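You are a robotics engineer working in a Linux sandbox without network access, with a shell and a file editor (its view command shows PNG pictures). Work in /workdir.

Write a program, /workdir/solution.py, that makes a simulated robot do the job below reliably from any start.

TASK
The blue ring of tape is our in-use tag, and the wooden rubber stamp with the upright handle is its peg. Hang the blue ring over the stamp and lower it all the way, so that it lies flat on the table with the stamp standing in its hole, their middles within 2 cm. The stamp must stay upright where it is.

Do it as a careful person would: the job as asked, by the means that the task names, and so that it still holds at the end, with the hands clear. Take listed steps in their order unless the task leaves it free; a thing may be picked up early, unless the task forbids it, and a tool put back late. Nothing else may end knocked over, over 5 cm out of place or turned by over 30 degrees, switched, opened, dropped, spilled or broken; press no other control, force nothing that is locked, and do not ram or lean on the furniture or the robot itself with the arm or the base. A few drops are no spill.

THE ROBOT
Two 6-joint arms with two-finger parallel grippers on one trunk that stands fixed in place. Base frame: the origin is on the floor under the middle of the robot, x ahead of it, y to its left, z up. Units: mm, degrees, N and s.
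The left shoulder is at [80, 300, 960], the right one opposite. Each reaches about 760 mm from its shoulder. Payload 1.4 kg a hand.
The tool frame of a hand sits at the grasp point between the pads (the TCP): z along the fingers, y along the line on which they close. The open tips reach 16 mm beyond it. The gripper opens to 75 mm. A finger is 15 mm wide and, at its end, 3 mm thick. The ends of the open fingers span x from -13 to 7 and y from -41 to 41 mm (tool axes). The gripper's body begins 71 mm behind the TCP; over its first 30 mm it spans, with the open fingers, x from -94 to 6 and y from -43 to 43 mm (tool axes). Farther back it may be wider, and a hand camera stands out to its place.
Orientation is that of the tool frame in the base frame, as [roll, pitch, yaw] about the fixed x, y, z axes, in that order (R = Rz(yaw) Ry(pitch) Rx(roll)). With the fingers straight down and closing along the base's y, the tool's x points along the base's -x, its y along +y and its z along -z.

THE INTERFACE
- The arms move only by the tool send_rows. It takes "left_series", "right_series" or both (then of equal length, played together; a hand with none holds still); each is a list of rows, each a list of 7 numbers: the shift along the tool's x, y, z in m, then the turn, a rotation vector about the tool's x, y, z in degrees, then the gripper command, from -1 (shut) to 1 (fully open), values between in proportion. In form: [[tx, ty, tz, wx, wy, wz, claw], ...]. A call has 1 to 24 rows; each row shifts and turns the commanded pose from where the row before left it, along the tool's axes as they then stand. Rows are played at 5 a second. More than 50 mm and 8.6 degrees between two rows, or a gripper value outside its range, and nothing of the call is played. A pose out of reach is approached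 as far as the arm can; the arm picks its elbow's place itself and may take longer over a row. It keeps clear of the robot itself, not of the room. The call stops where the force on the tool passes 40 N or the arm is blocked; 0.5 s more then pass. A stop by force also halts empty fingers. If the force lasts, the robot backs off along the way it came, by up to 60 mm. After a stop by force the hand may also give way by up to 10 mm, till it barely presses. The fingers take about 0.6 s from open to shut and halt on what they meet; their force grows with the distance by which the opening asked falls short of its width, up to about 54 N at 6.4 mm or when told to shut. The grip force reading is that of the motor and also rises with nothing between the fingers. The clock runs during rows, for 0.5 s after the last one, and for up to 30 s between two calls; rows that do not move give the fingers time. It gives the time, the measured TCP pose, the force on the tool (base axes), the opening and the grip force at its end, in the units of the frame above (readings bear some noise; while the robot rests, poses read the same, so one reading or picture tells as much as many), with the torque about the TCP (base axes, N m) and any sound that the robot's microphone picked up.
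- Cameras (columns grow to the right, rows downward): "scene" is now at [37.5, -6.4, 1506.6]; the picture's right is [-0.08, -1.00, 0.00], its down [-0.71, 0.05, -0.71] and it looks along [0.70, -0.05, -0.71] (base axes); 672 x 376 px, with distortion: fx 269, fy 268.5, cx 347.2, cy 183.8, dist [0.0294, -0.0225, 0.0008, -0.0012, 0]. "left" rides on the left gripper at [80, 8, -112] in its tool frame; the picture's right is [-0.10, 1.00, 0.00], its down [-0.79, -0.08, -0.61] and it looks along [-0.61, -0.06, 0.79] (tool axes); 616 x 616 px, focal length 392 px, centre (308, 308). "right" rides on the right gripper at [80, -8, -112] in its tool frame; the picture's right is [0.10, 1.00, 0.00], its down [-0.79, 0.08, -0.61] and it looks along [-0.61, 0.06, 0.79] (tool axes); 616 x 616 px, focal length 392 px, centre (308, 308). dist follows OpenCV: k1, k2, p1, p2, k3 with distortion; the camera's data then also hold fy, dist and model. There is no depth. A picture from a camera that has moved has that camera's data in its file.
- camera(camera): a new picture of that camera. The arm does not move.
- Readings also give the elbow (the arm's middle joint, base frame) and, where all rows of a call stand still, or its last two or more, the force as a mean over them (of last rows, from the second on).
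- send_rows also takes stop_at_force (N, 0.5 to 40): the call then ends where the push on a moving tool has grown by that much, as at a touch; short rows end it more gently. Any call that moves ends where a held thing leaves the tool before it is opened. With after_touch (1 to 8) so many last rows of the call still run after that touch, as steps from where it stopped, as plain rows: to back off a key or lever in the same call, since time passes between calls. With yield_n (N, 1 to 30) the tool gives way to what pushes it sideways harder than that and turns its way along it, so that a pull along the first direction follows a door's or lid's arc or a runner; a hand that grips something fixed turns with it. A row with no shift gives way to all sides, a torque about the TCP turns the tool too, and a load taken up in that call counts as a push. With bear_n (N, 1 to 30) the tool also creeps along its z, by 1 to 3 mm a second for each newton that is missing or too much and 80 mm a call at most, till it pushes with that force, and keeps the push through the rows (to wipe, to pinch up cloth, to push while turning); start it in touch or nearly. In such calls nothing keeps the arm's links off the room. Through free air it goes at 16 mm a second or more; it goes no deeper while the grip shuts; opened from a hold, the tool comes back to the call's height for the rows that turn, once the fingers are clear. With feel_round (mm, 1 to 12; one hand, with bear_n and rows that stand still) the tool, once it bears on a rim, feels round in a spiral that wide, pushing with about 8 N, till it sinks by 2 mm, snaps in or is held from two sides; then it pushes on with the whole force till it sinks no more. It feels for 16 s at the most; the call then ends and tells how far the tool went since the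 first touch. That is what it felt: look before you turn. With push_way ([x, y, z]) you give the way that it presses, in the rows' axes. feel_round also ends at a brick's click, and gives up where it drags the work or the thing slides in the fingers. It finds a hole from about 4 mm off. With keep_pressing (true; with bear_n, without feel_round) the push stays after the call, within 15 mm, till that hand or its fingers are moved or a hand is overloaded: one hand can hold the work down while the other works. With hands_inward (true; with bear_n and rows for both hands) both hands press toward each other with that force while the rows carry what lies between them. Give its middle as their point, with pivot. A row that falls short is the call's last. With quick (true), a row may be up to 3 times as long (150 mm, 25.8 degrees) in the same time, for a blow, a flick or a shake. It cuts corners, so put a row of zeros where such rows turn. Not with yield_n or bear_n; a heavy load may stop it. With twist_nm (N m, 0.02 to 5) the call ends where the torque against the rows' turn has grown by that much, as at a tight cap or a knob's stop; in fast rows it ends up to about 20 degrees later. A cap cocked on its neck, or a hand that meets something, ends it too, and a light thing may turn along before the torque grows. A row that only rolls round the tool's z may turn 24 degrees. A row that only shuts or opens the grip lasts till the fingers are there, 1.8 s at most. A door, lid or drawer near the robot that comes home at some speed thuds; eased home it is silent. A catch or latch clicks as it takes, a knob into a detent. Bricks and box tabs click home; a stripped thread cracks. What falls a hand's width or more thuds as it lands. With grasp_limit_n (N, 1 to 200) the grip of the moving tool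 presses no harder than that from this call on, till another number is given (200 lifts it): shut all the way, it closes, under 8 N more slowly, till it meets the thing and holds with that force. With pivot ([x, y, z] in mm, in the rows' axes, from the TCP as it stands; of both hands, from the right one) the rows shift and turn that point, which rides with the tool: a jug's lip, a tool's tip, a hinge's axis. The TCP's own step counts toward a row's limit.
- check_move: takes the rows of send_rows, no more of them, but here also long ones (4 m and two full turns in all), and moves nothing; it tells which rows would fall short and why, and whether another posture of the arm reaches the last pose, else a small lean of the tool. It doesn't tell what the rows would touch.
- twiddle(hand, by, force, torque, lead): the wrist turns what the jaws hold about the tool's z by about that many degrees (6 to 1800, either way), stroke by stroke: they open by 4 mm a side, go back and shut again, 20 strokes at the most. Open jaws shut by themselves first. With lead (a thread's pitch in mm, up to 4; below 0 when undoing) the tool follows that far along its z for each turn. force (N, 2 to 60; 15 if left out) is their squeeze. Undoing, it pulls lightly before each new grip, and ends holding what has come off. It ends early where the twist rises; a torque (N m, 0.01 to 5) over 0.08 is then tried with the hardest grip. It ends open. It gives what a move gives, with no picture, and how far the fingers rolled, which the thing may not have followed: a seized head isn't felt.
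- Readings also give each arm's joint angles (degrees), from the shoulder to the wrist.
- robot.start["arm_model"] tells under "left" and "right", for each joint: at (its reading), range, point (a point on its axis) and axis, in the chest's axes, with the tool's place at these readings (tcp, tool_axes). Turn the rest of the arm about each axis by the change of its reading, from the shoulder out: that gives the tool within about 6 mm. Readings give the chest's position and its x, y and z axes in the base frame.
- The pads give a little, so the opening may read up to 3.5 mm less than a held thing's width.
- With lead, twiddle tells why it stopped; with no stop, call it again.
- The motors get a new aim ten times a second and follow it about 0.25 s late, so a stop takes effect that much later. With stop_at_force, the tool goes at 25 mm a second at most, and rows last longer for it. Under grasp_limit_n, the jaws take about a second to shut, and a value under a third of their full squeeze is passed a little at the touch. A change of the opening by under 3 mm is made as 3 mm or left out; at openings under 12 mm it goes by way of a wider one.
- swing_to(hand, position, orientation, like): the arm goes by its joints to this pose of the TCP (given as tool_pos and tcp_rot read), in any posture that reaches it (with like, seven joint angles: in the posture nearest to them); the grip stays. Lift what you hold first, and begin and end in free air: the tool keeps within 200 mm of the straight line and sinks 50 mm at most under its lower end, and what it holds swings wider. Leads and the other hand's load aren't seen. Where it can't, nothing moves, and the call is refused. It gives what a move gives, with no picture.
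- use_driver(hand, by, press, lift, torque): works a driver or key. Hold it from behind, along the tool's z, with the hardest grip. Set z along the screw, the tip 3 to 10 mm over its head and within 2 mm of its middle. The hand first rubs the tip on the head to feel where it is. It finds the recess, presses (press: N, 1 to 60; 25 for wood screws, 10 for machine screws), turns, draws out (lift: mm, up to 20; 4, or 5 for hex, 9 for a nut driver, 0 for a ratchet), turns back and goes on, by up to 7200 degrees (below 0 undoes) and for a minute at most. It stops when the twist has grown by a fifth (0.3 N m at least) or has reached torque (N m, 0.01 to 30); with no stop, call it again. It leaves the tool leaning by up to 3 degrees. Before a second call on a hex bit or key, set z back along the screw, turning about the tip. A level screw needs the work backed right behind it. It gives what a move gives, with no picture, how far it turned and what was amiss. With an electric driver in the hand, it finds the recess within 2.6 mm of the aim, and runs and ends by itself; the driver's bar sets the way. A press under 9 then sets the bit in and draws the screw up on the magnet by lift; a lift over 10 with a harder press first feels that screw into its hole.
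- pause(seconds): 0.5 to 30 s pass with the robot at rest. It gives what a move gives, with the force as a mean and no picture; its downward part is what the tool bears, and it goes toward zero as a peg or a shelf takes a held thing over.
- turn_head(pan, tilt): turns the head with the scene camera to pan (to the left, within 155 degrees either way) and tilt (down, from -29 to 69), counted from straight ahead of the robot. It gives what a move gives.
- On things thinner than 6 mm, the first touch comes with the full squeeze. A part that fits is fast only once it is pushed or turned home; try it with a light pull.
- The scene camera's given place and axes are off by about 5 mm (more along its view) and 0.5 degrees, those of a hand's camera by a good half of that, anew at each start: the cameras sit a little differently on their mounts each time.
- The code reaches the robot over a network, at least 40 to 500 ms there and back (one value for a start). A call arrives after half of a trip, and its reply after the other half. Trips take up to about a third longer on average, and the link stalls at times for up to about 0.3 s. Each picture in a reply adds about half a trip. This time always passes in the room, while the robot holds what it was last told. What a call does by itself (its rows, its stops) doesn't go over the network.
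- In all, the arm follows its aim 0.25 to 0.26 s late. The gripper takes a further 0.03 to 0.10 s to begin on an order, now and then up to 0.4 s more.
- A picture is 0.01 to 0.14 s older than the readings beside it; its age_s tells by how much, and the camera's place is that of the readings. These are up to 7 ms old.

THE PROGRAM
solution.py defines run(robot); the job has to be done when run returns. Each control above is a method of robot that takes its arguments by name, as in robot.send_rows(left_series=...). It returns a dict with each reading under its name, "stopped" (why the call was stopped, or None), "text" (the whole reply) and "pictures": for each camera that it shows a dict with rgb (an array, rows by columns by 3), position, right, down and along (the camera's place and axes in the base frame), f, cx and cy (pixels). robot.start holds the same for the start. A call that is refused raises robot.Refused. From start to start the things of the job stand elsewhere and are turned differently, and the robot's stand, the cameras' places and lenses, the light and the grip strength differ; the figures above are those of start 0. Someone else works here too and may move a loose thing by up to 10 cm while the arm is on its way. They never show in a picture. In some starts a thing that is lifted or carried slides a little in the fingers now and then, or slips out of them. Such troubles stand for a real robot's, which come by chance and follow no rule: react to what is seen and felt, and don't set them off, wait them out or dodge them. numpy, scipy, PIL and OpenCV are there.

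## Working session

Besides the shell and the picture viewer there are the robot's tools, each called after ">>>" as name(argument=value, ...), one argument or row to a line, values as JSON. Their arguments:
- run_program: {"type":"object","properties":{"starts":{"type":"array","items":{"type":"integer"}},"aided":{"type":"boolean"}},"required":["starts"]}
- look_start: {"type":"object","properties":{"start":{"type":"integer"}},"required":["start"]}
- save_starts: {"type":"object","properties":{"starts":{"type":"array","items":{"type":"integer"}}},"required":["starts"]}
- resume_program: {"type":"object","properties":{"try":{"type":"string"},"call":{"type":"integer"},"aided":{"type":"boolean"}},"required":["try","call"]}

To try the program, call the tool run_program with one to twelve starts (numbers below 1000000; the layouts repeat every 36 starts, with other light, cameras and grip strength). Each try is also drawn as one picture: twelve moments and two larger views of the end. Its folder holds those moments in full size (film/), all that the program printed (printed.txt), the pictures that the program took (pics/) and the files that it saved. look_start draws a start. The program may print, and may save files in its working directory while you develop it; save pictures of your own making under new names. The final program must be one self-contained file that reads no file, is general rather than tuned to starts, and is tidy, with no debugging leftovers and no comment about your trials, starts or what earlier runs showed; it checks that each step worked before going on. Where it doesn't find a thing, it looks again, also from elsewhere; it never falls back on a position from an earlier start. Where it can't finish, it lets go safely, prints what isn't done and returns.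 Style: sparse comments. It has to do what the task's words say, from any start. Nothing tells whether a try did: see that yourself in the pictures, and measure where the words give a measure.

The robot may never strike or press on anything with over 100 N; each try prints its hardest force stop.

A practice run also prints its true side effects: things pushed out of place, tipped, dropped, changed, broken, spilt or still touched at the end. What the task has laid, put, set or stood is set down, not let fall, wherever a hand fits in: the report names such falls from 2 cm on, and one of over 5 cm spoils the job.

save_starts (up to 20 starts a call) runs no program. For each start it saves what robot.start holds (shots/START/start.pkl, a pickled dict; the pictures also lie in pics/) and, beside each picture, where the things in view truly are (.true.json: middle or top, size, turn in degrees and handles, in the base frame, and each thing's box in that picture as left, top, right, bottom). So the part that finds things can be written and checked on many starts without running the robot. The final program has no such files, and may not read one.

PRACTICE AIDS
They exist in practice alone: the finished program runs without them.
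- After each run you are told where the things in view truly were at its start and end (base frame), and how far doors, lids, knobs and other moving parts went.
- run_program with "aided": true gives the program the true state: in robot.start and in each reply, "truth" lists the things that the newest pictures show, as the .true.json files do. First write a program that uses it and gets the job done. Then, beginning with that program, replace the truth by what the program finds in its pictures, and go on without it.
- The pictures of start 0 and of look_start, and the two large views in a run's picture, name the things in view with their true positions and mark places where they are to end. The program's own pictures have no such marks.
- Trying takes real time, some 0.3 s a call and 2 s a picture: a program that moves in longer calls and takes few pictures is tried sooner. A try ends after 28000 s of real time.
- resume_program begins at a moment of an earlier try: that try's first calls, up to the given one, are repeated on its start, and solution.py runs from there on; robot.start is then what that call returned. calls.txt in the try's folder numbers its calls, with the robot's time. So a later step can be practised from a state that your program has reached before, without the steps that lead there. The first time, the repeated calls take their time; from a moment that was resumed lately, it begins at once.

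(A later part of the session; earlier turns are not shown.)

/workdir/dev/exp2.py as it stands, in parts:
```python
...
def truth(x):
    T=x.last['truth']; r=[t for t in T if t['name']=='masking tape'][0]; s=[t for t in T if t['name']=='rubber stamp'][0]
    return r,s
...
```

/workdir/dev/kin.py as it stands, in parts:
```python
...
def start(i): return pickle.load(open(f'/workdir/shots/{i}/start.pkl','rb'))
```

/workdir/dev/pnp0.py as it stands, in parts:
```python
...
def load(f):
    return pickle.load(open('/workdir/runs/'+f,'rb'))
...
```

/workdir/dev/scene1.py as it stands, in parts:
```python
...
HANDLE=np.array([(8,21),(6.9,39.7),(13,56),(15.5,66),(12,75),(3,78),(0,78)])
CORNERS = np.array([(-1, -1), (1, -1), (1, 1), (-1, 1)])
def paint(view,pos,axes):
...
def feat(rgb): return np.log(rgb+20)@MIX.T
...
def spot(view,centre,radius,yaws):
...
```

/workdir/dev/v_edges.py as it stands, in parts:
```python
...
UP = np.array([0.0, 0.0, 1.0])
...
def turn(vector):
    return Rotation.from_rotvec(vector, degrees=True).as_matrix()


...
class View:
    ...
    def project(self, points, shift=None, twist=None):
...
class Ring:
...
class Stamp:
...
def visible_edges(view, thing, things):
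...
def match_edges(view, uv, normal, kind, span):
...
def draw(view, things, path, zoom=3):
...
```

```bash
cd /workdir/dev; cat > learncol.py <<'EOF'
from scene1 import *
import scene1
def parts_alpha(view,pos,axes,lo,size):
    def slab(x,y,*zs): return np.array([(*(c*[x,y]),z) for c in CORNERS for z in zs])
    a=np.linspace(0,2*np.pi,12,endpoint=False)
    def drum(*prof): return np.array([(r*np.cos(t),r*np.sin(t),z) for r,z in prof for t in a])
    parts=[slab(47,31,0),slab(38,22,0),slab(30,14,0,3),slab(31,15,3,21),slab(31,15,21),np.array([(x*27,-15,12+6*z) for x,z in CORNERS]),np.array([(x*23,-15,12+2*z) for x,z in CORNERS]),drum(*HANDLE[:2]),drum(*HANDLE[1:3]),drum(*HANDLE[2:5]),drum(HANDLE[4])]
    canvas=np.zeros((size[1]*8,size[0]*8),np.uint8)
    for k,p in enumerate(parts):
        uv=view.project(p@axes.T+pos)
        cv2.fillConvexPoly(canvas,cv2.convexHull(np.round((uv-lo+.5)*8-.5).astype(np.int32)),k+1)
    return np.stack([cv2.GaussianBlur(cv2.resize((canvas==k+1).astype(np.float32),tuple(size),interpolation=cv2.INTER_AREA),(0,0),0.9) for k in range(len(parts))],-1)
A=[];B=[]
for i in range(36):
    if i==21: continue
    v=View(start(i)['pictures']['scene']); r,s,c=truth(i)
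    b=spot(v,s['centre'],0,[270])[0]; F=feat(v.smooth); best=(-1,)
    for dx in np.arange(-3,3.1,1):
        for dy in np.arange(-2,2.1,.66):
            pos=b[1]+[dx,dy,0]; t,m,lo=paint(v,pos,turn([0,0,270]))
            sc=cv2.matchTemplate(F[lo[1]:lo[1]+m.shape[0],lo[0]:lo[0]+m.shape[1]],feat(t),cv2.TM_CCOEFF_NORMED,mask=m)[0,0]
            if sc>best[0]: best=(sc,pos,lo,m.shape[::-1])
    sc,pos,lo,size=best; al=parts_alpha(v,pos,turn([0,0,270]),lo,size); m=al.sum(-1)>.9
    im=v.smooth[lo[1]:lo[1]+size[1],lo[0]:lo[0]+size[0]]
    ref=np.median(im[al[...,0]>.8],0); print(i,round(sc,2),ref,np.log(ref[0]/ref[2]).round(2),end=' | ')
    A.append(al[m]/al[m].sum(-1,keepdims=True)); B.append(im[m]/ref*[150,115,85])
print(); print(np.linalg.lstsq(np.vstack(A),np.vstack(B),rcond=None)[0].round())
EOF
python3 learncol.py
cat > track1.py <<'EOF'
from fit1 import *
import v_edges
S=v_edges.S
S.update({'rc': 41.1, 'rh': 24.85, 'lw': 27.05, 'l0': 5.75, 'l1': 17.95, 'ly': 15.25, 'sx': 29.9, 'sy': 13.92, 'bx': 31.0, 'by': 14.9, 'bz': 21, 'br': 2, 'r0': 7.95, 'r1': 6.85, 'z1': 39.7, 'rm': 12.95, 'zm': 56, 'r2': 15.45, 'z2': 65.9, 'r5': 3, 'z5': 77.99, 'r3': 11.95, 'z3': 75})
def fit(view,t,others,sp,st,sy,spans):
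    p0,A0=t.pos.copy(),t.axes.copy(); x=np.zeros(6)
    for span in spans:
        p,uv,n,k=visible_edges(view,t,[t]+others); m,w=match_edges(view,uv,n,k,span)
        def res(x):
            d=((view.project(p@(turn(x[3:])@A0).T+p0+x[:3])-m)*n).sum(1); c=span/4
            return np.r_[np.sqrt(w)*np.sign(d)*c*np.sqrt(np.log1p((d/c)**2))/0.7,x/[sp,sp,sp,st,st,sy]]
        r=least_squares(res,x); x=r.x
        t.pos=p0+x[:3]; t.axes=turn(x[3:])@A0
    d=((view.project(p@t.axes.T+t.pos)-m)*n).sum(1)
    return len(d),round(np.mean((w>0)&(abs(d)<1)),2),np.sqrt(np.diag(np.linalg.inv(r.jac.T@r.jac)))
ims=[]
for z in (92,70,50,38,28,20,12,6,2,0):
    d=pickle.load(open(f'/workdir/runs/005_start0/z{z}_right.pkl','rb')); v=View(d['pic'])
    tr=d['truth'][0]; ts=d['truth'][2]
    Rt=Rotation.from_euler('xyz',d['right_tcp_rot'],degrees=True).as_matrix(); pt=np.array(d['right_tool_pos'])
    if z==92:
        ring=Ring(pt-46*Rt[:,1]-[0,0,21]); st=Stamp([573,0,902],turn([0,0,-90]))
        q1=fit(v,ring,[],5,3,1,(20,12,8,4,2,2)); q2=fit(v,st,[ring],10,2,3,(16,12,8,5,3,2,2))
    else:
        ring.pos=pt+Rt@hp; ring.axes=Rt@hA
        q1=fit(v,ring,[st],3,2,1,(6,3,2)); q2=fit(v,st,[ring],3,1,1,(8,5,3,2,2))
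    hp=Rt.T@(ring.pos-pt); hA=Rt.T@ring.axes
    L=Rotation.align_vectors([UP],[st.axes[:,2]])[0].as_matrix()
    rel=L@(ring.pos+12.5*ring.axes[:,2]-st.pos)
    print(z,'rel',rel,'true',np.array(tr['centre'])-[576,-1,900],'tilt',np.degrees(np.arccos(ring.axes[:,2]@st.axes[:,2])).round(1),tr['tilt'],'stamp',st.pos,np.degrees(st.axes[:2,2]),'hp',hp,np.degrees(hA[:,2]))
    print('      ',q1,q2)
    if z in(92,50,28,12,0): ims.append(draw(v,[ring,st],None,2))
H=max(i.shape[0] for i in ims);W=max(i.shape[1] for i in ims)
ims=[cv2.copyMakeBorder(np.ascontiguousarray(i),0,H-i.shape[0],0,W-i.shape[1],0) for i in ims]
cv2.imwrite('/workdir/view/a.png',np.vstack([np.hstack(ims[:2]),np.hstack(ims[2:4])]))
EOF
python3 track1.py
```

```text
0 0.86 [155.73 126.    93.45] 0.51 | 1 0.86 [132.05 106.64  83.49] 0.46 | 2 0.88 [161.99 136.07 110.87] 0.38 | 3 0.88 [140.13 114.51  86.13] 0.49 | 4 0.87 [99.49 81.64 63.86] 0.44 | 5 0.86 [149.76 127.97 103.46] 0.37 | 6 0.87 [141.   115.03  88.94] 0.46 | 7 0.82 [147.63 118.25  92.47] 0.47 | 8 0.84 [156.48 130.91 105.66] 0.39 | 9 0.82 [118.13  94.64  76.73] 0.43 | 10 0.88 [138.6  115.09  93.53] 0.39 | 11 0.86 [144.22 111.83  81.53] 0.57 | 12 0.85 [124.83  97.11  74.37] 0.52 | 13 0.87 [132.28 106.92  85.7 ] 0.43 | 14 0.86 [167.14 137.12 104.12] 0.47 | 15 0.88 [140.17 108.26  81.17] 0.55 | 16 0.86 [143.93 113.17  85.9 ] 0.52 | 17 0.79 [149.09 122.31  97.78] 0.42 | 18 0.84 [147.07 114.66  84.45] 0.55 | 19 0.88 [129.81 102.19  78.59] 0.5 | 20 0.85 [117.99  95.98  73.05] 0.48 | 22 0.86 [123.23 104.76  84.53] 0.38 | 23 0.85 [186.39 148.7  113.62] 0.49 | 24 0.86 [119.99  91.32  68.46] 0.56 | 25 0.84 [120.49  93.44  71.76] 0.52 | 26 0.81 [126.22  98.58  78.6 ] 0.47 | 27 0.88 [107.72  89.06  70.83] 0.42 | 28 0.87 [138.17 107.06  80.63] 0.54 | 29 0.86 [128.95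 106.11  85.89] 0.41 | 30 0.88 [108.83  92.64  76.32] 0.35 | 31 0.86 [131.48 114.74  94.34] 0.33 | 32 0.85 [143.59 118.24  91.66] 0.45 | 33 0.88 [134.47 113.17  91.16] 0.39 | 34 0.89 [149.51 118.7   89.95] 0.51 | 35 0.86 [166.32 130.04  94.44] 0.57 | 
[[148. 114.  84.]
 [132. 100.  73.]
 [ 50.  10.  22.]
 [138. 103.  69.]
 [202. 162. 118.]
 [197. 172. 145.]
 [114.  98.  82.]
 [140. 100.  60.]
 [146. 104.  62.]
 [190. 146.  96.]
 [224. 180. 129.]]
92 rel [ -0.31  -1.12 104.07] true [  0.   0. 103.] tilt 1.6 2 stamp [571.26  -1.29 902.61] [ 0.68 -0.64] hp [ 15.39 -45.48  12.25] [-41.1   -0.3  -39.92]
       (166, np.float64(0.75), array([0.08, 0.14, 0.04, 0.05, 0.05, 1.  ])) (130, np.float64(0.98), array([0.37, 0.42, 0.42, 0.18, 0.18, 0.32]))
70 rel [ 0.25 -0.31 66.77] true [ 0.  0. 67.] tilt 3.9 4 stamp [571.97  -1.89 904.29] [ 0.3  -0.71] hp [ 15.61 -45.39  12.73] [-41.16  -0.35 -39.86]
       (166, np.float64(0.8), array([0.08, 0.14, 0.04, 0.08, 0.05, 1.  ])) (154, np.float64(0.96), array([0.1 , 0.1 , 0.1 , 0.21, 0.21, 0.14]))
50 rel [-0.09 -0.33 63.82] true [ 0.  0. 64.] tilt 3.8 4 stamp [572.07  -1.69 904.22] [ 0.27 -0.89] hp [ 16.03 -45.56  12.92] [-41.14  -0.4  -39.88]
       (166, np.float64(0.8), array([0.08, 0.14, 0.04, 0.07, 0.05, 1.  ])) (162, np.float64(0.96), array([0.09, 0.09, 0.09, 0.16, 0.17, 0.13]))
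38 rel [-0.55 -0.36 48.31] true [ 0.  0. 48.] tilt 3.7 4 stamp [572.22  -2.1  904.31] [ 0.42 -0.79] hp [ 15.54 -45.62  12.55] [-41.11  -0.31 -39.91]
       (231, np.float64(0.81), array([0.08, 0.1 , 0.03, 0.08, 0.04, 1.  ])) (124, np.float64(0.98), array([0.09, 0.1 , 0.06, 0.17, 0.16, 0.18]))
28 rel [-0.64 -0.49 42.53] true [ 0.  0. 42.] tilt 3.5 3 stamp [572.61  -2.18 903.82] [ 0.47 -0.79] hp [ 15.61 -45.75  12.8 ] [-41.14  -0.32 -39.88]
       (149, np.float64(0.78), array([0.08, 0.14, 0.05, 0.08, 0.05, 1.  ])) (104, np.float64(0.96), array([0.16, 0.12, 0.06, 0.2 , 0.24, 0.24]))
20 rel [-0.66 -0.19 32.26] true [ 0.  0. 32.] tilt 3.8 4 stamp [572.63  -2.12 903.97] [ 0.17 -0.84] hp [ 15.55 -45.49  12.61] [-41.12  -0.32 -39.9 ]
       (241, np.float64(0.78), array([0.08, 0.1 , 0.03, 0.07, 0.04, 1.  ])) (74, np.float64(0.74), array([0.4 , 0.22, 0.07, 0.33, 0.5 , 0.62]))
12 rel [-1.59 -1.13 24.21] true [-1.  0. 24.] tilt 4.4 4 stamp [573.25  -2.4  904.05] [-0.15 -0.95] hp [ 15.68 -44.76  12.43] [-41.14  -0.35 -39.88]
       (156, np.float64(0.76), array([0.09, 0.19, 0.05, 0.08, 0.05, 1.  ])) (65, np.float64(0.69), array([0.55, 0.49, 0.08, 0.45, 0.59, 1.  ]))
6 rel [ 0.84  0.83 23.89] true [ 1.  1. 24.] tilt 3.6 3 stamp [573.2   -2.59 903.99] [-0.13 -0.94] hp [ 15.05 -45.53  12.55] [-41.1   -0.32 -39.92]
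       (248, np.float64(0.8), array([0.08, 0.1 , 0.03, 0.07, 0.04, 1.  ])) (65, np.float64(0.69), array([0.58, 0.52, 0.08, 0.5 , 0.64, 1.  ]))
2 rel [ 1.66  1.05 14.77] true [ 2.  1. 15.] tilt 2.2 2 stamp [572.7   -2.89 903.69] [ 0.53 -0.68] hp [ 15.18 -45.07  12.81] [-40.89  -0.19 -40.13]
       (248, np.float64(0.8), array([0.08, 0.11, 0.03, 0.06, 0.04, 1.  ])) (80, np.float64(0.69), array([0.26, 0.24, 0.1 , 0.23, 0.39, 0.94]))
0 rel [ 1.38  1.01 14.32] true [ 2.  1. 14.] tilt 1.7 2 stamp [572.71  -3.23 903.87] [ 0.61 -0.74] hp [ 15.21 -45.65  12.67] [-40.93  -0.22 -40.09]
       (248, np.float64(0.8), array([0.08, 0.11, 0.03, 0.05, 0.03, 1.  ])) (81, np.float64(0.72), array([0.26, 0.22, 0.11, 0.23, 0.41, 0.93]))
```

View /workdir/view/a.png

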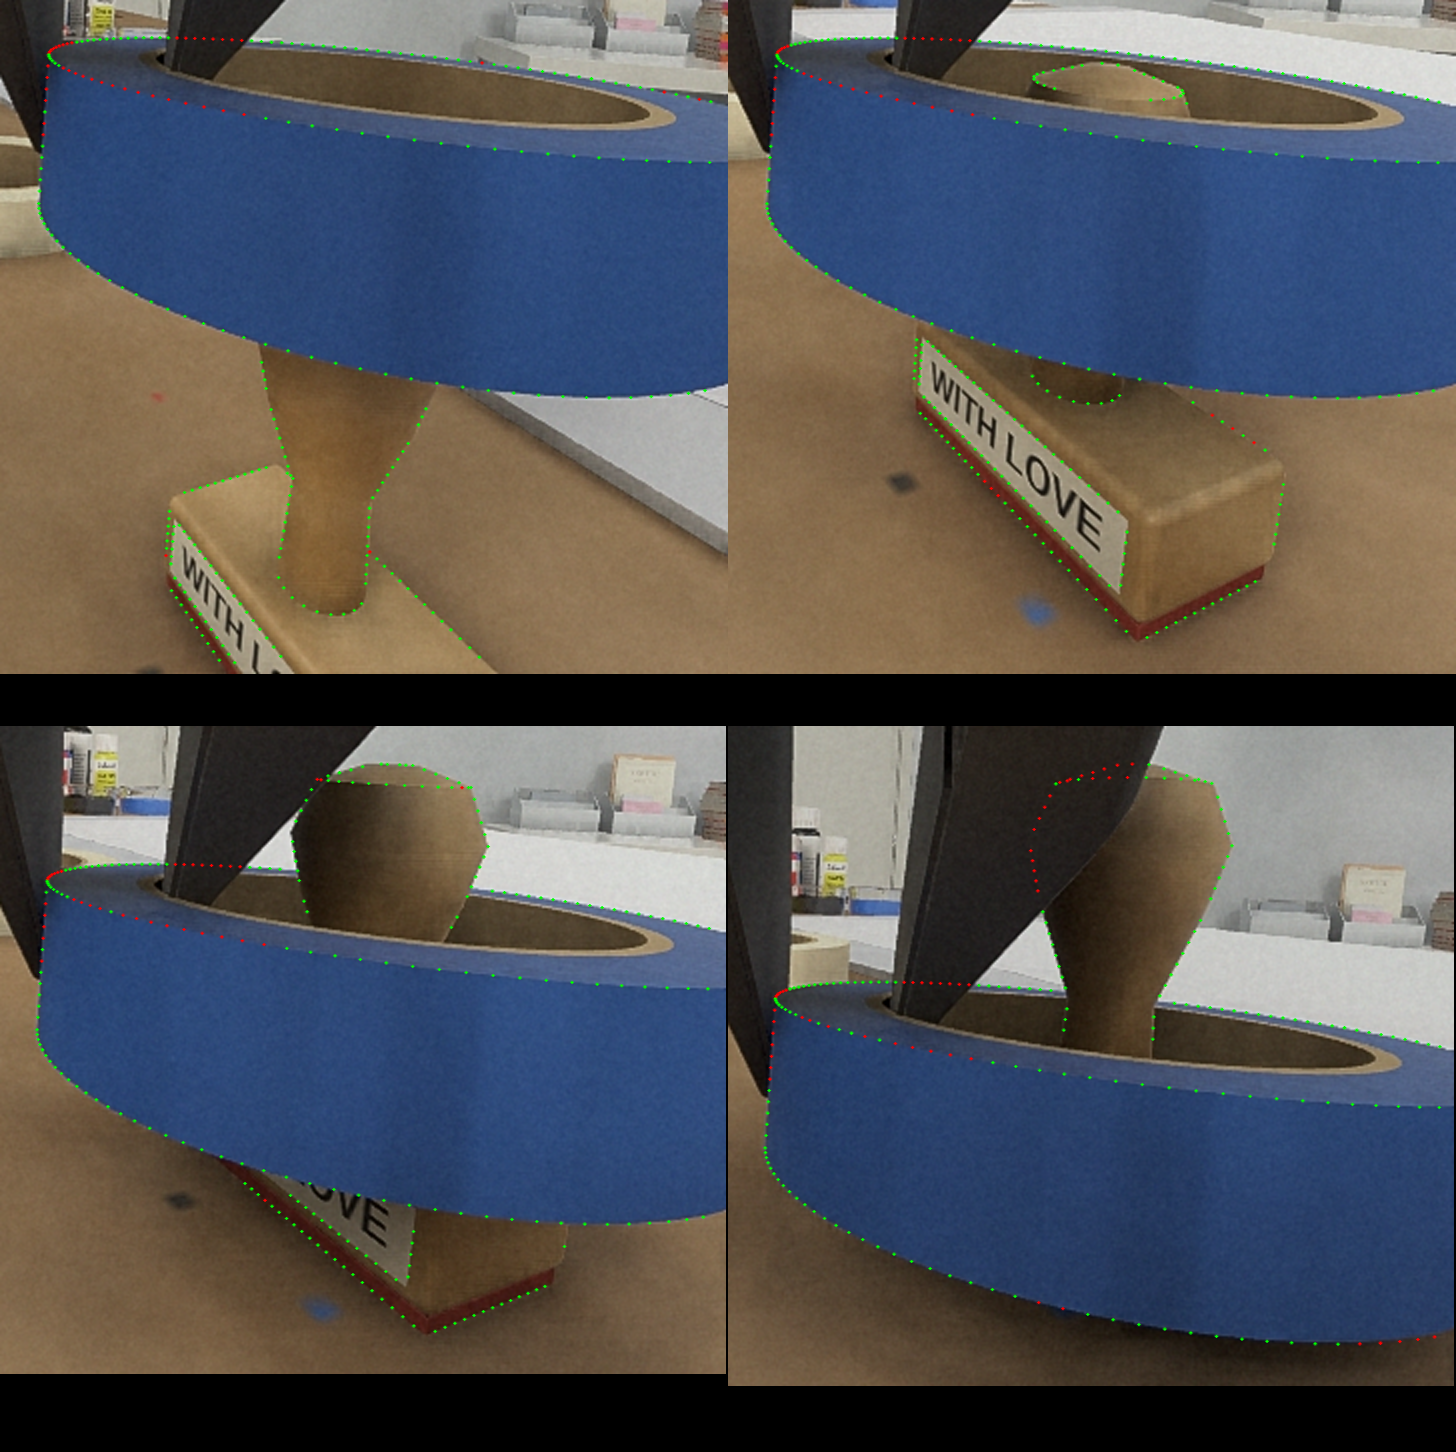

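```bash
cd /workdir; ls; ls dev runs; cat dev/explib.py; cat dev/exp2.py
```

```text
dev
pics
runs
shots
solution.py
start0
view
dev:
__pycache__
calib.py
exp1.py
exp2.py
explib.py
fit1.py
kin.py
learncol.py
mont.py
pnp0.py
reach.py
scene1.py
track1.py
v_edges.py

runs:
002_start1
004_start0
005_start0
import numpy as np, pickle, json, os
from scipy.spatial.transform import Rotation as Rot
np.set_printoptions(precision=1,suppress=True,linewidth=200)
def rot(a,deg):
    a=np.asarray(a,float); return Rot.from_rotvec(a/np.linalg.norm(a)*np.radians(deg)).as_matrix()
def toolR(psi,th,roll=0):
    return rot([0,0,1],psi)@rot([0,1,0],-th)@np.diag([-1.,1,-1])@rot([0,0,1],roll)
class X:
    def __init__(s,robot):
        s.r=robot; s.last=robot.start; s.cmd={k:s.pose(k) for k in('left','right')}; s.g={'left':1.,'right':1.}; s.log=[]
    def pose(s,k):
        return np.array(s.last[k+'_tool_pos'],float),Rot.from_euler('xyz',s.last[k+'_tcp_rot'],degrees=True).as_matrix()
    def move(s,k,p=None,R=None,g=None,step=30,astep=6,hold=0,quiet=False,**kw):
        p0,R0=s.cmd[k]; p=p0 if p is None else np.array(p,float); R=R0 if R is None else R
        if g is not None: s.g[k]=g
        rv=Rot.from_matrix(R0.T@R).as_rotvec()
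        n=int(max(1,np.ceil(np.linalg.norm(p-p0)/step),np.ceil(np.degrees(np.linalg.norm(rv))/astep)))
        rows=[]
        for i in range(n):
            Ri=R0@Rot.from_rotvec(rv*i/n).as_matrix()
            rows.append([*(Ri.T@(p-p0)/n/1000),*np.degrees(rv/n),s.g[k]])
        rows+=[[0,0,0,0,0,0,s.g[k]]]*hold
        for i in range(0,len(rows),24):
            s.last=s.r.send_rows(**{k+'_series':[[float(v) for v in r] for r in rows[i:i+24]]},**kw)
            if s.last['stopped']: print('STOP',s.last['stopped']); break
        s.cmd[k]=(p,R)
        pm,Rm=s.pose(k)
        if not quiet: print(k,'t',s.last['time_s'],'cmd',p,'err',pm-p,'rot',np.degrees(Rot.from_matrix(Rm@R.T).as_rotvec()),'F',s.last[k+'_force'],'open',s.last[k+'_opening'],s.last[k+'_gripper_force'],'q',s.last[k+'_joint angles'],'pics',list(s.last.get('pictures',{})))
        return s.last
    def snap(s,cam,tag):
        r=s.r.camera(camera=cam)
        d={k:v for k,v in s.last.items() if k not in('pictures','text')}
        d.update({k:v for k,v in r.items() if k not in('pictures','text')})
        d['pic']=r['pictures'][cam]; d['cam']=cam
        pickle.dump(d,open(f'{tag}_{cam}.pkl','wb'))
        return r
import sys; sys.path.insert(0,'/workdir/dev')
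from fit1 import *
np.set_printoptions(precision=1,suppress=True,linewidth=200)
MOUNT={'right':np.array([80,-7.9,-111.6]),'left':np.array([80,7.9,-111.6])}
def truth(x):
    T=x.last['truth']; r=[t for t in T if t['name']=='masking tape'][0]; s=[t for t in T if t['name']=='rubber stamp'][0]
    return r,s
def show(x,tag):
    r,s=truth(x); print('   ',tag,'ring',r['centre'],r['tilt'],r['foot_top_z'],'stamp',s['centre'],s['yaw'],s['tilt'])
def settle(x,k,p,R=None,n=3,tol=1.2):
    p=np.array(p,float)
    for i in range(n):
        pm,Rm=x.pose(k); e=p-pm
        if np.linalg.norm(e)<tol: break
        x.move(k,x.cmd[k][0]+e*0.8)
def run(robot):
    x=X(robot)
    ring=np.array([572,-164,900.]); st=np.array([576,-1,900.])
    things=[Ring(ring),Stamp(st,turn([0,0,-90]))]
    x.move('right',[306,-300,1010]); x.move('left',[306,300,1010])
    x.move('left',[400,200,1020],toolR(-40,35))
    # close-ups
    for i,(psi,th,d,z) in enumerate([(-20,45,40,1000),(-45,35,20,1005),(-70,45,50,990),(-30,30,30,1010),(-50,50,30,1000)]):
        R=toolR(psi,th); h=np.array([np.cos(np.radians(psi)),np.sin(np.radians(psi)),0])
        x.move('left',np.array([576,-1,z])-d*h,R); x.snap('left',f'cu{i}')
    x.move('left',[400,130,1020],toolR(-60,40))
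    x.move('left',[400,60,990],toolR(-75,40))
    R=toolR(30,45); p=ring+[0,0,21]+46*R[:,1]
    x.move('right',[420,-220,1020],toolR(20,40))
    x.move('right',p+[0,0,50],R,g=0.25); settle(x,'right',p+[0,0,50])
    v=View(x.snap('right','pre')['pictures']['right']); x.snap('left','pre')
    coarse(v,things[:1]); print(fitcam(v,things),v.shift,v.twist)
    pm,Rm=x.pose('right'); err=v.pos+v.shift+turn(v.twist)@(pm-v.pos)-pm; print('tcp err',err)
    R=turn(-v.twist)@R
    x.move('right',x.cmd['right'][0]-err-[0,0,25],R); settle(x,'right',p-err+[0,0,25])
    x.snap('right','pre2'); x.snap('left','pre2')
    x.move('right',x.cmd['right'][0]-[0,0,22],step=8); settle(x,'right',p-err); show(x,'down')
    x.snap('right','down'); x.snap('left','down')
    x.move('right',g=-1,hold=3,grasp_limit_n=30); show(x,'shut')
    x.snap('right','shut'); x.snap('left','shut')
    x.move('right',x.cmd['right'][0]+[0,0,40],step=15); show(x,'lift')
    x.snap('right','lift'); x.snap('left','lift')
    x.move('right',x.cmd['right'][0]+[-30,0,55],step=15); show(x,'lift')
    x.move('left',[440,170,1020],toolR(-60,42))
    R2=turn([0,0,30])@R
    p2=st+[0,0,112]+46*R2[:,1]-err
    x.move('right',p2,R2,step=20,astep=4); show(x,'over')
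    print(x.last['text'])
    for z in (92,70,50,38,28,28,20,12,6,2,0):
        r,s=truth(x); e=np.array([*s['centre'][:2],900+z+12.5])-r['centre']
        x.move('right',x.cmd['right'][0]+e,step=10); show(x,z)
        x.snap('right',f'z{z}'); x.snap('left',f'z{z}')
    x.snap('scene','end')
    x.move('right',g=(x.last['right_opening']+11)/37.5-1,hold=3); show(x,'open')
    x.snap('right','open'); x.snap('left','open')
    x.move('right',x.cmd['right'][0]+[0,0,35],step=8); show(x,'up')
    x.move('right',x.cmd['right'][0]+[-40,-20,60],step=15); show(x,'away')
    x.snap('right','away'); x.snap('left','away')
    x.move('right',x.cmd['right'][0]+[150,100,0],step=15); print(x.last['text'])
```

```bash
cd /workdir/dev; cat v_edges.py; cat fit1.py; cat track1.py
```

```text
import cv2
import numpy as np
from scipy.ndimage import map_coordinates
from scipy.optimize import least_squares
from scipy.spatial.transform import Rotation

UP = np.array([0.0, 0.0, 1.0])
S = dict(ro=56., rc=41., rh=25., lw=27., l0=6., l1=18., ly=15.2, sx=29.7, sy=13.8, sz=3., bx=31., by=15., bz=20.5, br=1.5,
         r0=8., r1=7., z1=40., rm=12.8, zm=55., r2=15.3, z2=65.5, r5=6., z5=77., r3=12., z3=74.2, z4=78.)

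# colour step from outside to inside of an edge
ANY, BLUE, BRIGHT, WHITE, RED = range(5)
STEPS = np.array([[0, 0, 0], [-.75, -.2, .6], [.58, .58, .58], [0, .45, .9], [-.1, -.85, -.5]])


def turn(vector):
    return Rotation.from_rotvec(vector, degrees=True).as_matrix()


def unit(v):
    return v / np.linalg.norm(v, axis=-1, keepdims=True)


class View:
    def __init__(self, picture):
        self.rgb = np.asarray(picture["rgb"], np.float32)
        self.smooth = cv2.GaussianBlur(self.rgb, (0, 0), 0.7)
        self.pos = np.array(picture["position"], float)
        self.axes = Rotation.from_matrix([picture[k] for k in ("right", "down", "along")]).as_matrix()
        self.focal = np.array([picture["f"], picture.get("fy", picture["f"])])
        self.centre = np.array([picture["cx"], picture["cy"]]) - 0.5
        self.dist = np.array(picture.get("dist", np.zeros(5)), float)
        self.shift, self.twist = np.zeros(3), np.zeros(3)

    def project(self, points, shift=None, twist=None):
        shift = self.shift if shift is None else shift
        twist = self.twist if twist is None else twist
        c = (points - self.pos - shift) @ turn(twist) @ self.axes.T
        xy = c[..., :2] / np.maximum(c[..., 2:], 1.0)
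        if self.dist.any():
            k1, k2, p1, p2, _ = self.dist
            x, y = xy[..., 0], xy[..., 1]
            r2 = np.minimum(x * x + y * y, 2.5)
            g = 1 + k1 * r2 + k2 * r2 * r2
            xy = np.stack([x * g + 2 * p1 * x * y + p2 * (r2 + 2 * x * x),
                           y * g + 2 * p2 * x * y + p1 * (r2 + 2 * y * y)], -1)
        return xy * self.focal + self.centre


def line(a, b, inward, kind, gap=2.0):
    a, b = np.array(a, float), np.array(b, float)
    n = max(2, int(np.linalg.norm(b - a) / gap))
    p = a + np.outer((np.arange(n) + 1) / (n + 1), b - a)
    return np.hstack([p, np.tile([*unit(b - a), *inward, kind], (n, 1))])


def arc(r, z, angles, inward, kind):
    c, s, o = np.cos(angles), np.sin(angles), np.ones_like(angles)
    return np.stack([r * c, r * s, z * o, -s, c, 0 * o, inward[0] * c, inward[0] * s, inward[1] * o, kind * o], 1)


def lathe_edges(profile, eye, kind, crease):
    """Outline of a turned shape as seen from eye; profile holds (r, z) from foot to top."""
    edges, profile = [], np.array(profile, float)
    along = unit(np.diff(profile, axis=0))
    normals = along[:, ::-1] * [1, -1]
    reach, bearing = np.hypot(*eye[:2]), np.arctan2(eye[1], eye[0])
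    for i, (r, z) in enumerate(profile[:-1]):
        nr, nz = normals[i]
        c = (nr * r - nz * (eye[2] - z)) / (nr * reach) if abs(nr) > 1e-6 else 2
        for a in (bearing + np.arccos(c), bearing - np.arccos(c)) if abs(c) < 1 else ():
            out = np.array([np.cos(a), np.sin(a)])
            edges.append(line([*(r * out), z], [*(profile[i + 1, 0] * out), profile[i + 1, 1]], [*(-nr * out), -nz], kind))
        if i and along[i - 1] @ normals[i] > 0:
            a = np.linspace(0, 2 * np.pi, int(2.5 * r), endpoint=False)
            below, above = (n[0] * (reach * np.cos(a - bearing) - r) + n[1] * (eye[2] - z) > 0 for n in normals[i - 1:i + 1])
            edges.append(arc(r, z, a[below != above], -normals[i - 1] - normals[i], kind))
            if i == crease:
                edges.append(arc(r, z, a[below & above], along[i], BRIGHT))
    return edges


def handle():
    return [(S['r0'], S['bz']), (S['r1'], S['z1']), (S['rm'], S['zm']), (S['r2'], S['z2']), (S['r3'], S['z3']), (S['r5'], S['z5']), (0, S['z4'])]


class Ring:
    def __init__(self, pos, axes=np.eye(3)):
        self.pos, self.axes = np.array(pos, float), axes

    @staticmethod
    def edges(eye):
        R, H = S['ro'], S['rh']
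        edges = lathe_edges([(38, 0), (R, 0), (R, H), (38, H)], eye, BLUE, 2)
        if eye[2] > H + 15:
            edges.append(arc(S['rc'], H, np.linspace(0, 2 * np.pi, 100, endpoint=False), (1, 0), BLUE))
        return np.vstack(edges)

    @staticmethod
    def holds(p, grow=0.0):
        r = np.hypot(p[..., 0], p[..., 1])
        return (np.abs(r - 47) < 9 + grow) & (np.abs(p[..., 2] - 12.5) < 12.5 + grow)


class Stamp:
    def __init__(self, pos, axes):
        self.pos, self.axes = np.array(pos, float), axes

    @staticmethod
    def edges(eye):
        edges = lathe_edges(handle(), eye, ANY, 4)
        edges.append(arc(S['r0'], S['bz'], np.arctan2(eye[1], eye[0]) + np.linspace(-1.2, 1.2, 9), (1, 0), BRIGHT))
        corners = np.array([(-1, -1), (1, -1), (1, 1), (-1, 1), (-1, -1)])
        br = S['br']
        half = np.array([S['bx'], S['by']]) - br
        outs = [np.array([*(a + b) / 2, 0]) for a, b in zip(corners, corners[1:])]
        seen = [o @ eye > abs(o[:2]) @ (half + br) for o in outs]
        for i, (a, b, out) in enumerate(zip(corners, corners[1:], outs)):
            sole = np.array([S['sx'], S['sy']])
            if seen[i]:
                edges.append(line([*(a * sole), 0], [*(b * sole), 0], UP, RED))
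            else:
                p, q = np.array([*(a * half), S['bz'] - br]), np.array([*(b * half), S['bz'] - br])
                n = unit(np.cross(q - p, eye - p)); n *= np.sign(n @ (out + UP))
                edges.append(line(p + br * n, q + br * n, -n, ANY))
            if seen[i] != seen[i - 1]:
                p, q = np.array([*(a * half), S['sz'] + br]), np.array([*(a * half), S['bz'] - br])
                n = unit(np.cross(q - p, eye - p)); n *= np.sign(n @ [*a, 0])
                edges.append(line(p + br * n, q + br * n, -n, ANY))
        if unit(eye + [0, 15, -12])[1] < -0.2:
            box = [(x * S['lw'], -S['ly'], S['l0'] if z < 0 else S['l1']) for x, z in corners]
            edges += [line(p, q, -o[[0, 2, 1]], WHITE) for p, q, o in zip(box, box[1:], outs)]
        return np.vstack(edges)

    @staticmethod
    def holds(p, grow=0.0):
        r, z = np.array(handle()).T
        block = (np.abs(p - [0, 0, 12]) < np.array([30.5, 14.5, 8]) + grow).all(-1)
        return block | (np.hypot(p[..., 0], p[..., 1]) < np.interp(p[..., 2], z, r, -9, -9) + grow)


def visible_edges(view, thing, things):
    eye = view.pos + view.shift
    edges = thing.edges((eye - thing.pos) @ thing.axes)
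    points = edges[:, :3] @ thing.axes.T + thing.pos
    rays = points[:, None] + unit(eye - points)[:, None] * np.arange(2.0, 120, 2)[:, None]
    hidden = np.zeros(len(edges), bool)
    for other in things:
        hidden |= other.holds((rays - other.pos) @ other.axes, -0.4 if other is thing else 1.5).any(1)
    edges, points = edges[~hidden], points[~hidden]
    uv = view.project(points)
    tangent = unit(view.project(points + 0.1 * edges[:, 3:6] @ thing.axes.T) - uv)
    normal = tangent[:, ::-1] * [1, -1]
    normal *= np.sign(((view.project(points + 0.1 * edges[:, 6:9] @ thing.axes.T) - uv) * normal).sum(1))[:, None]
    ok = ((uv > 4) & (uv < np.array(view.rgb.shape[1::-1]) - 5)).all(1)
    return edges[ok, :3], uv[ok], normal[ok], edges[ok, 9].astype(int)


def match_edges(view, uv, normal, kind, span):
    steps = np.arange(-span - 1, span + 1.01, 0.5)
    at = uv[:, None] + steps[:, None] * normal[:, None]
    colour = np.stack([map_coordinates(view.smooth[..., c], [at[..., 1], at[..., 0]], order=1, mode="nearest") for c in range(3)], -1)
    slope = colour[:, 2:] - colour[:, :-2]
    strength = np.where(kind[:, None] == ANY, np.linalg.norm(slope, axis=2), np.einsum("nsc,nc->ns", slope, STEPS[kind]))
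    mid = strength[:, 1:-1]
    peak = (mid >= strength[:, :-2]) & (mid > strength[:, 2:]) & (mid > 2.5)
    score = peak * np.sqrt(np.abs(mid)) * np.exp(-(steps[2:-2] / span) ** 2)
    i, n = score.argmax(1), np.arange(len(uv))
    a, b, c = strength[n, i], strength[n, i + 1], strength[n, i + 2]
    offset = steps[i + 2] + 0.25 * (a - c) / np.minimum(a - 2 * b + c, -1e-6)
    weight = (score[n, i] > 0) * np.clip(b / 12, 0, 1)
    return uv + np.where(weight > 0, offset, 0)[:, None] * normal, weight


def draw(view, things, path, zoom=3):
    U=[visible_edges(view,t,things) for t in things]
    uv=np.vstack([u[1] for u in U]); lo=np.maximum(uv.min(0)-20,0).astype(int); hi=(uv.max(0)+20).astype(int)
    im=cv2.resize(view.rgb[lo[1]:hi[1],lo[0]:hi[0],::-1].astype(np.uint8),None,fx=zoom,fy=zoom,interpolation=cv2.INTER_CUBIC)
    for _,uv,n,k in U:
        m,w=match_edges(view,uv,n,k,2)
        for p,q,ww in zip(uv,m,w):
            c=(0,255,0) if ww>0 and np.linalg.norm(p-q)<1 else (0,0,255)
            cv2.circle(im,tuple(int(v) for v in ((p-lo+.5)*zoom-.5)*16),16,c,-1,cv2.LINE_AA,4)
    im=im[::-1,::-1] if view.rgb.shape[0]==616 else im
    if path: cv2.imwrite(path,im)
    return im
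from v_edges import *
import pickle
np.set_printoptions(precision=2,suppress=True,linewidth=200)
def coarse(view,things,rng=45):
    E=[visible_edges(view,t,things) for t in things]
    uv,n,k=[np.concatenate([e[i] for e in E]) for i in (1,2,3)]
    g=cv2.GaussianBlur(view.rgb,(0,0),1.5); gx=cv2.Sobel(g,-1,1,0)/8; gy=cv2.Sobel(g,-1,0,1)/8
    gx,gy=[np.pad(a,((rng,rng),(rng,rng),(0,0))) for a in (gx,gy)]
    tot=0
    for (u,v),nn,kk in zip(uv.round().astype(int),n,k):
        d=gx[v:v+2*rng+1,u:u+2*rng+1]*nn[0]+gy[v:v+2*rng+1,u:u+2*rng+1]*nn[1]
        s=np.linalg.norm(d,axis=2)*.5 if kk==ANY else d@STEPS[kk]
        tot=tot+np.tanh(s/6)
    dv,du=np.array(np.unravel_index(tot.argmax(),tot.shape))-rng
    def ray(p): return unit(np.array([*((p-view.centre)/view.focal),1])@view.axes)
    c=uv.mean(0); view.twist=view.twist+np.degrees(np.cross(ray(c+[du,dv]),ray(c)))
def fitcam(view,things,spans=(8,6,4,3,2,2)):
    for span in spans:
        P,M,N,W=[],[],[],[]
        for t in things:
            p,uv,n,k=visible_edges(view,t,things); m,w=match_edges(view,uv,n,k,span)
            P.append(p@t.axes.T+t.pos);M.append(m);N.append(n);W.append(w)
        P,M,N,W=map(np.concatenate,(P,M,N,W))
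        def res(x):
            d=((view.project(P,x[:3],x[3:])-M)*N).sum(1); c=span/4
            return np.r_[np.sqrt(W)*np.sign(d)*c*np.sqrt(np.log1p((d/c)**2))/0.5,x[:3]/8,x[3:]/3]
        x=least_squares(res,np.r_[view.shift,view.twist],x_scale=[1,1,1,.2,.2,.2]).x
        view.shift,view.twist=x[:3],x[3:]
    d=((view.project(P)-M)*N).sum(1)
    return np.mean((W>0)&(abs(d)<1)),np.median(abs(d[W>0]))
if __name__=='__main__':
    things=[Ring([572,-164,900]),Stamp([576,-1,900],turn([0,0,-90]))]
    for n in 'a_left a_right b_right d_left f_left g_left h_left j_right'.split():
        v=View(pickle.load(open(f'/workdir/runs/004_start0/{n}.pkl','rb'))['pic'])
        coarse(v,things); q=fitcam(v,things); print(n,v.shift,v.twist,q)
        draw(v,things,f'/workdir/view/fit_{n}.png',4)
from fit1 import *
import v_edges
S=v_edges.S
S.update({'rc': 41.1, 'rh': 24.85, 'lw': 27.05, 'l0': 5.75, 'l1': 17.95, 'ly': 15.25, 'sx': 29.9, 'sy': 13.92, 'bx': 31.0, 'by': 14.9, 'bz': 21, 'br': 2, 'r0': 7.95, 'r1': 6.85, 'z1': 39.7, 'rm': 12.95, 'zm': 56, 'r2': 15.45, 'z2': 65.9, 'r5': 3, 'z5': 77.99, 'r3': 11.95, 'z3': 75})
def fit(view,t,others,sp,st,sy,spans):
    p0,A0=t.pos.copy(),t.axes.copy(); x=np.zeros(6)
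    for span in spans:
        p,uv,n,k=visible_edges(view,t,[t]+others); m,w=match_edges(view,uv,n,k,span)
        def res(x):
            d=((view.project(p@(turn(x[3:])@A0).T+p0+x[:3])-m)*n).sum(1); c=span/4
            return np.r_[np.sqrt(w)*np.sign(d)*c*np.sqrt(np.log1p((d/c)**2))/0.7,x/[sp,sp,sp,st,st,sy]]
        r=least_squares(res,x); x=r.x
        t.pos=p0+x[:3]; t.axes=turn(x[3:])@A0
    d=((view.project(p@t.axes.T+t.pos)-m)*n).sum(1)
    return len(d),round(np.mean((w>0)&(abs(d)<1)),2),np.sqrt(np.diag(np.linalg.inv(r.jac.T@r.jac)))
ims=[]
for z in (92,70,50,38,28,20,12,6,2,0):
    d=pickle.load(open(f'/workdir/runs/005_start0/z{z}_right.pkl','rb')); v=View(d['pic'])
    tr=d['truth'][0]; ts=d['truth'][2]
    Rt=Rotation.from_euler('xyz',d['right_tcp_rot'],degrees=True).as_matrix(); pt=np.array(d['right_tool_pos'])
    if z==92:
        ring=Ring(pt-46*Rt[:,1]-[0,0,21]); st=Stamp([573,0,902],turn([0,0,-90]))
        q1=fit(v,ring,[],5,3,1,(20,12,8,4,2,2)); q2=fit(v,st,[ring],10,2,3,(16,12,8,5,3,2,2))
    else:
        ring.pos=pt+Rt@hp; ring.axes=Rt@hA
        q1=fit(v,ring,[st],3,2,1,(6,3,2)); q2=fit(v,st,[ring],3,1,1,(8,5,3,2,2))
    hp=Rt.T@(ring.pos-pt); hA=Rt.T@ring.axes
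    L=Rotation.align_vectors([UP],[st.axes[:,2]])[0].as_matrix()
    rel=L@(ring.pos+12.5*ring.axes[:,2]-st.pos)
    print(z,'rel',rel,'true',np.array(tr['centre'])-[576,-1,900],'tilt',np.degrees(np.arccos(ring.axes[:,2]@st.axes[:,2])).round(1),tr['tilt'],'stamp',st.pos,np.degrees(st.axes[:2,2]),'hp',hp,np.degrees(hA[:,2]))
    print('      ',q1,q2)
    if z in(92,50,28,12,0): ims.append(draw(v,[ring,st],None,2))
H=max(i.shape[0] for i in ims);W=max(i.shape[1] for i in ims)
ims=[cv2.copyMakeBorder(np.ascontiguousarray(i),0,H-i.shape[0],0,W-i.shape[1],0) for i in ims]
cv2.imwrite('/workdir/view/a.png',np.vstack([np.hstack(ims[:2]),np.hstack(ims[2:4])]))
```

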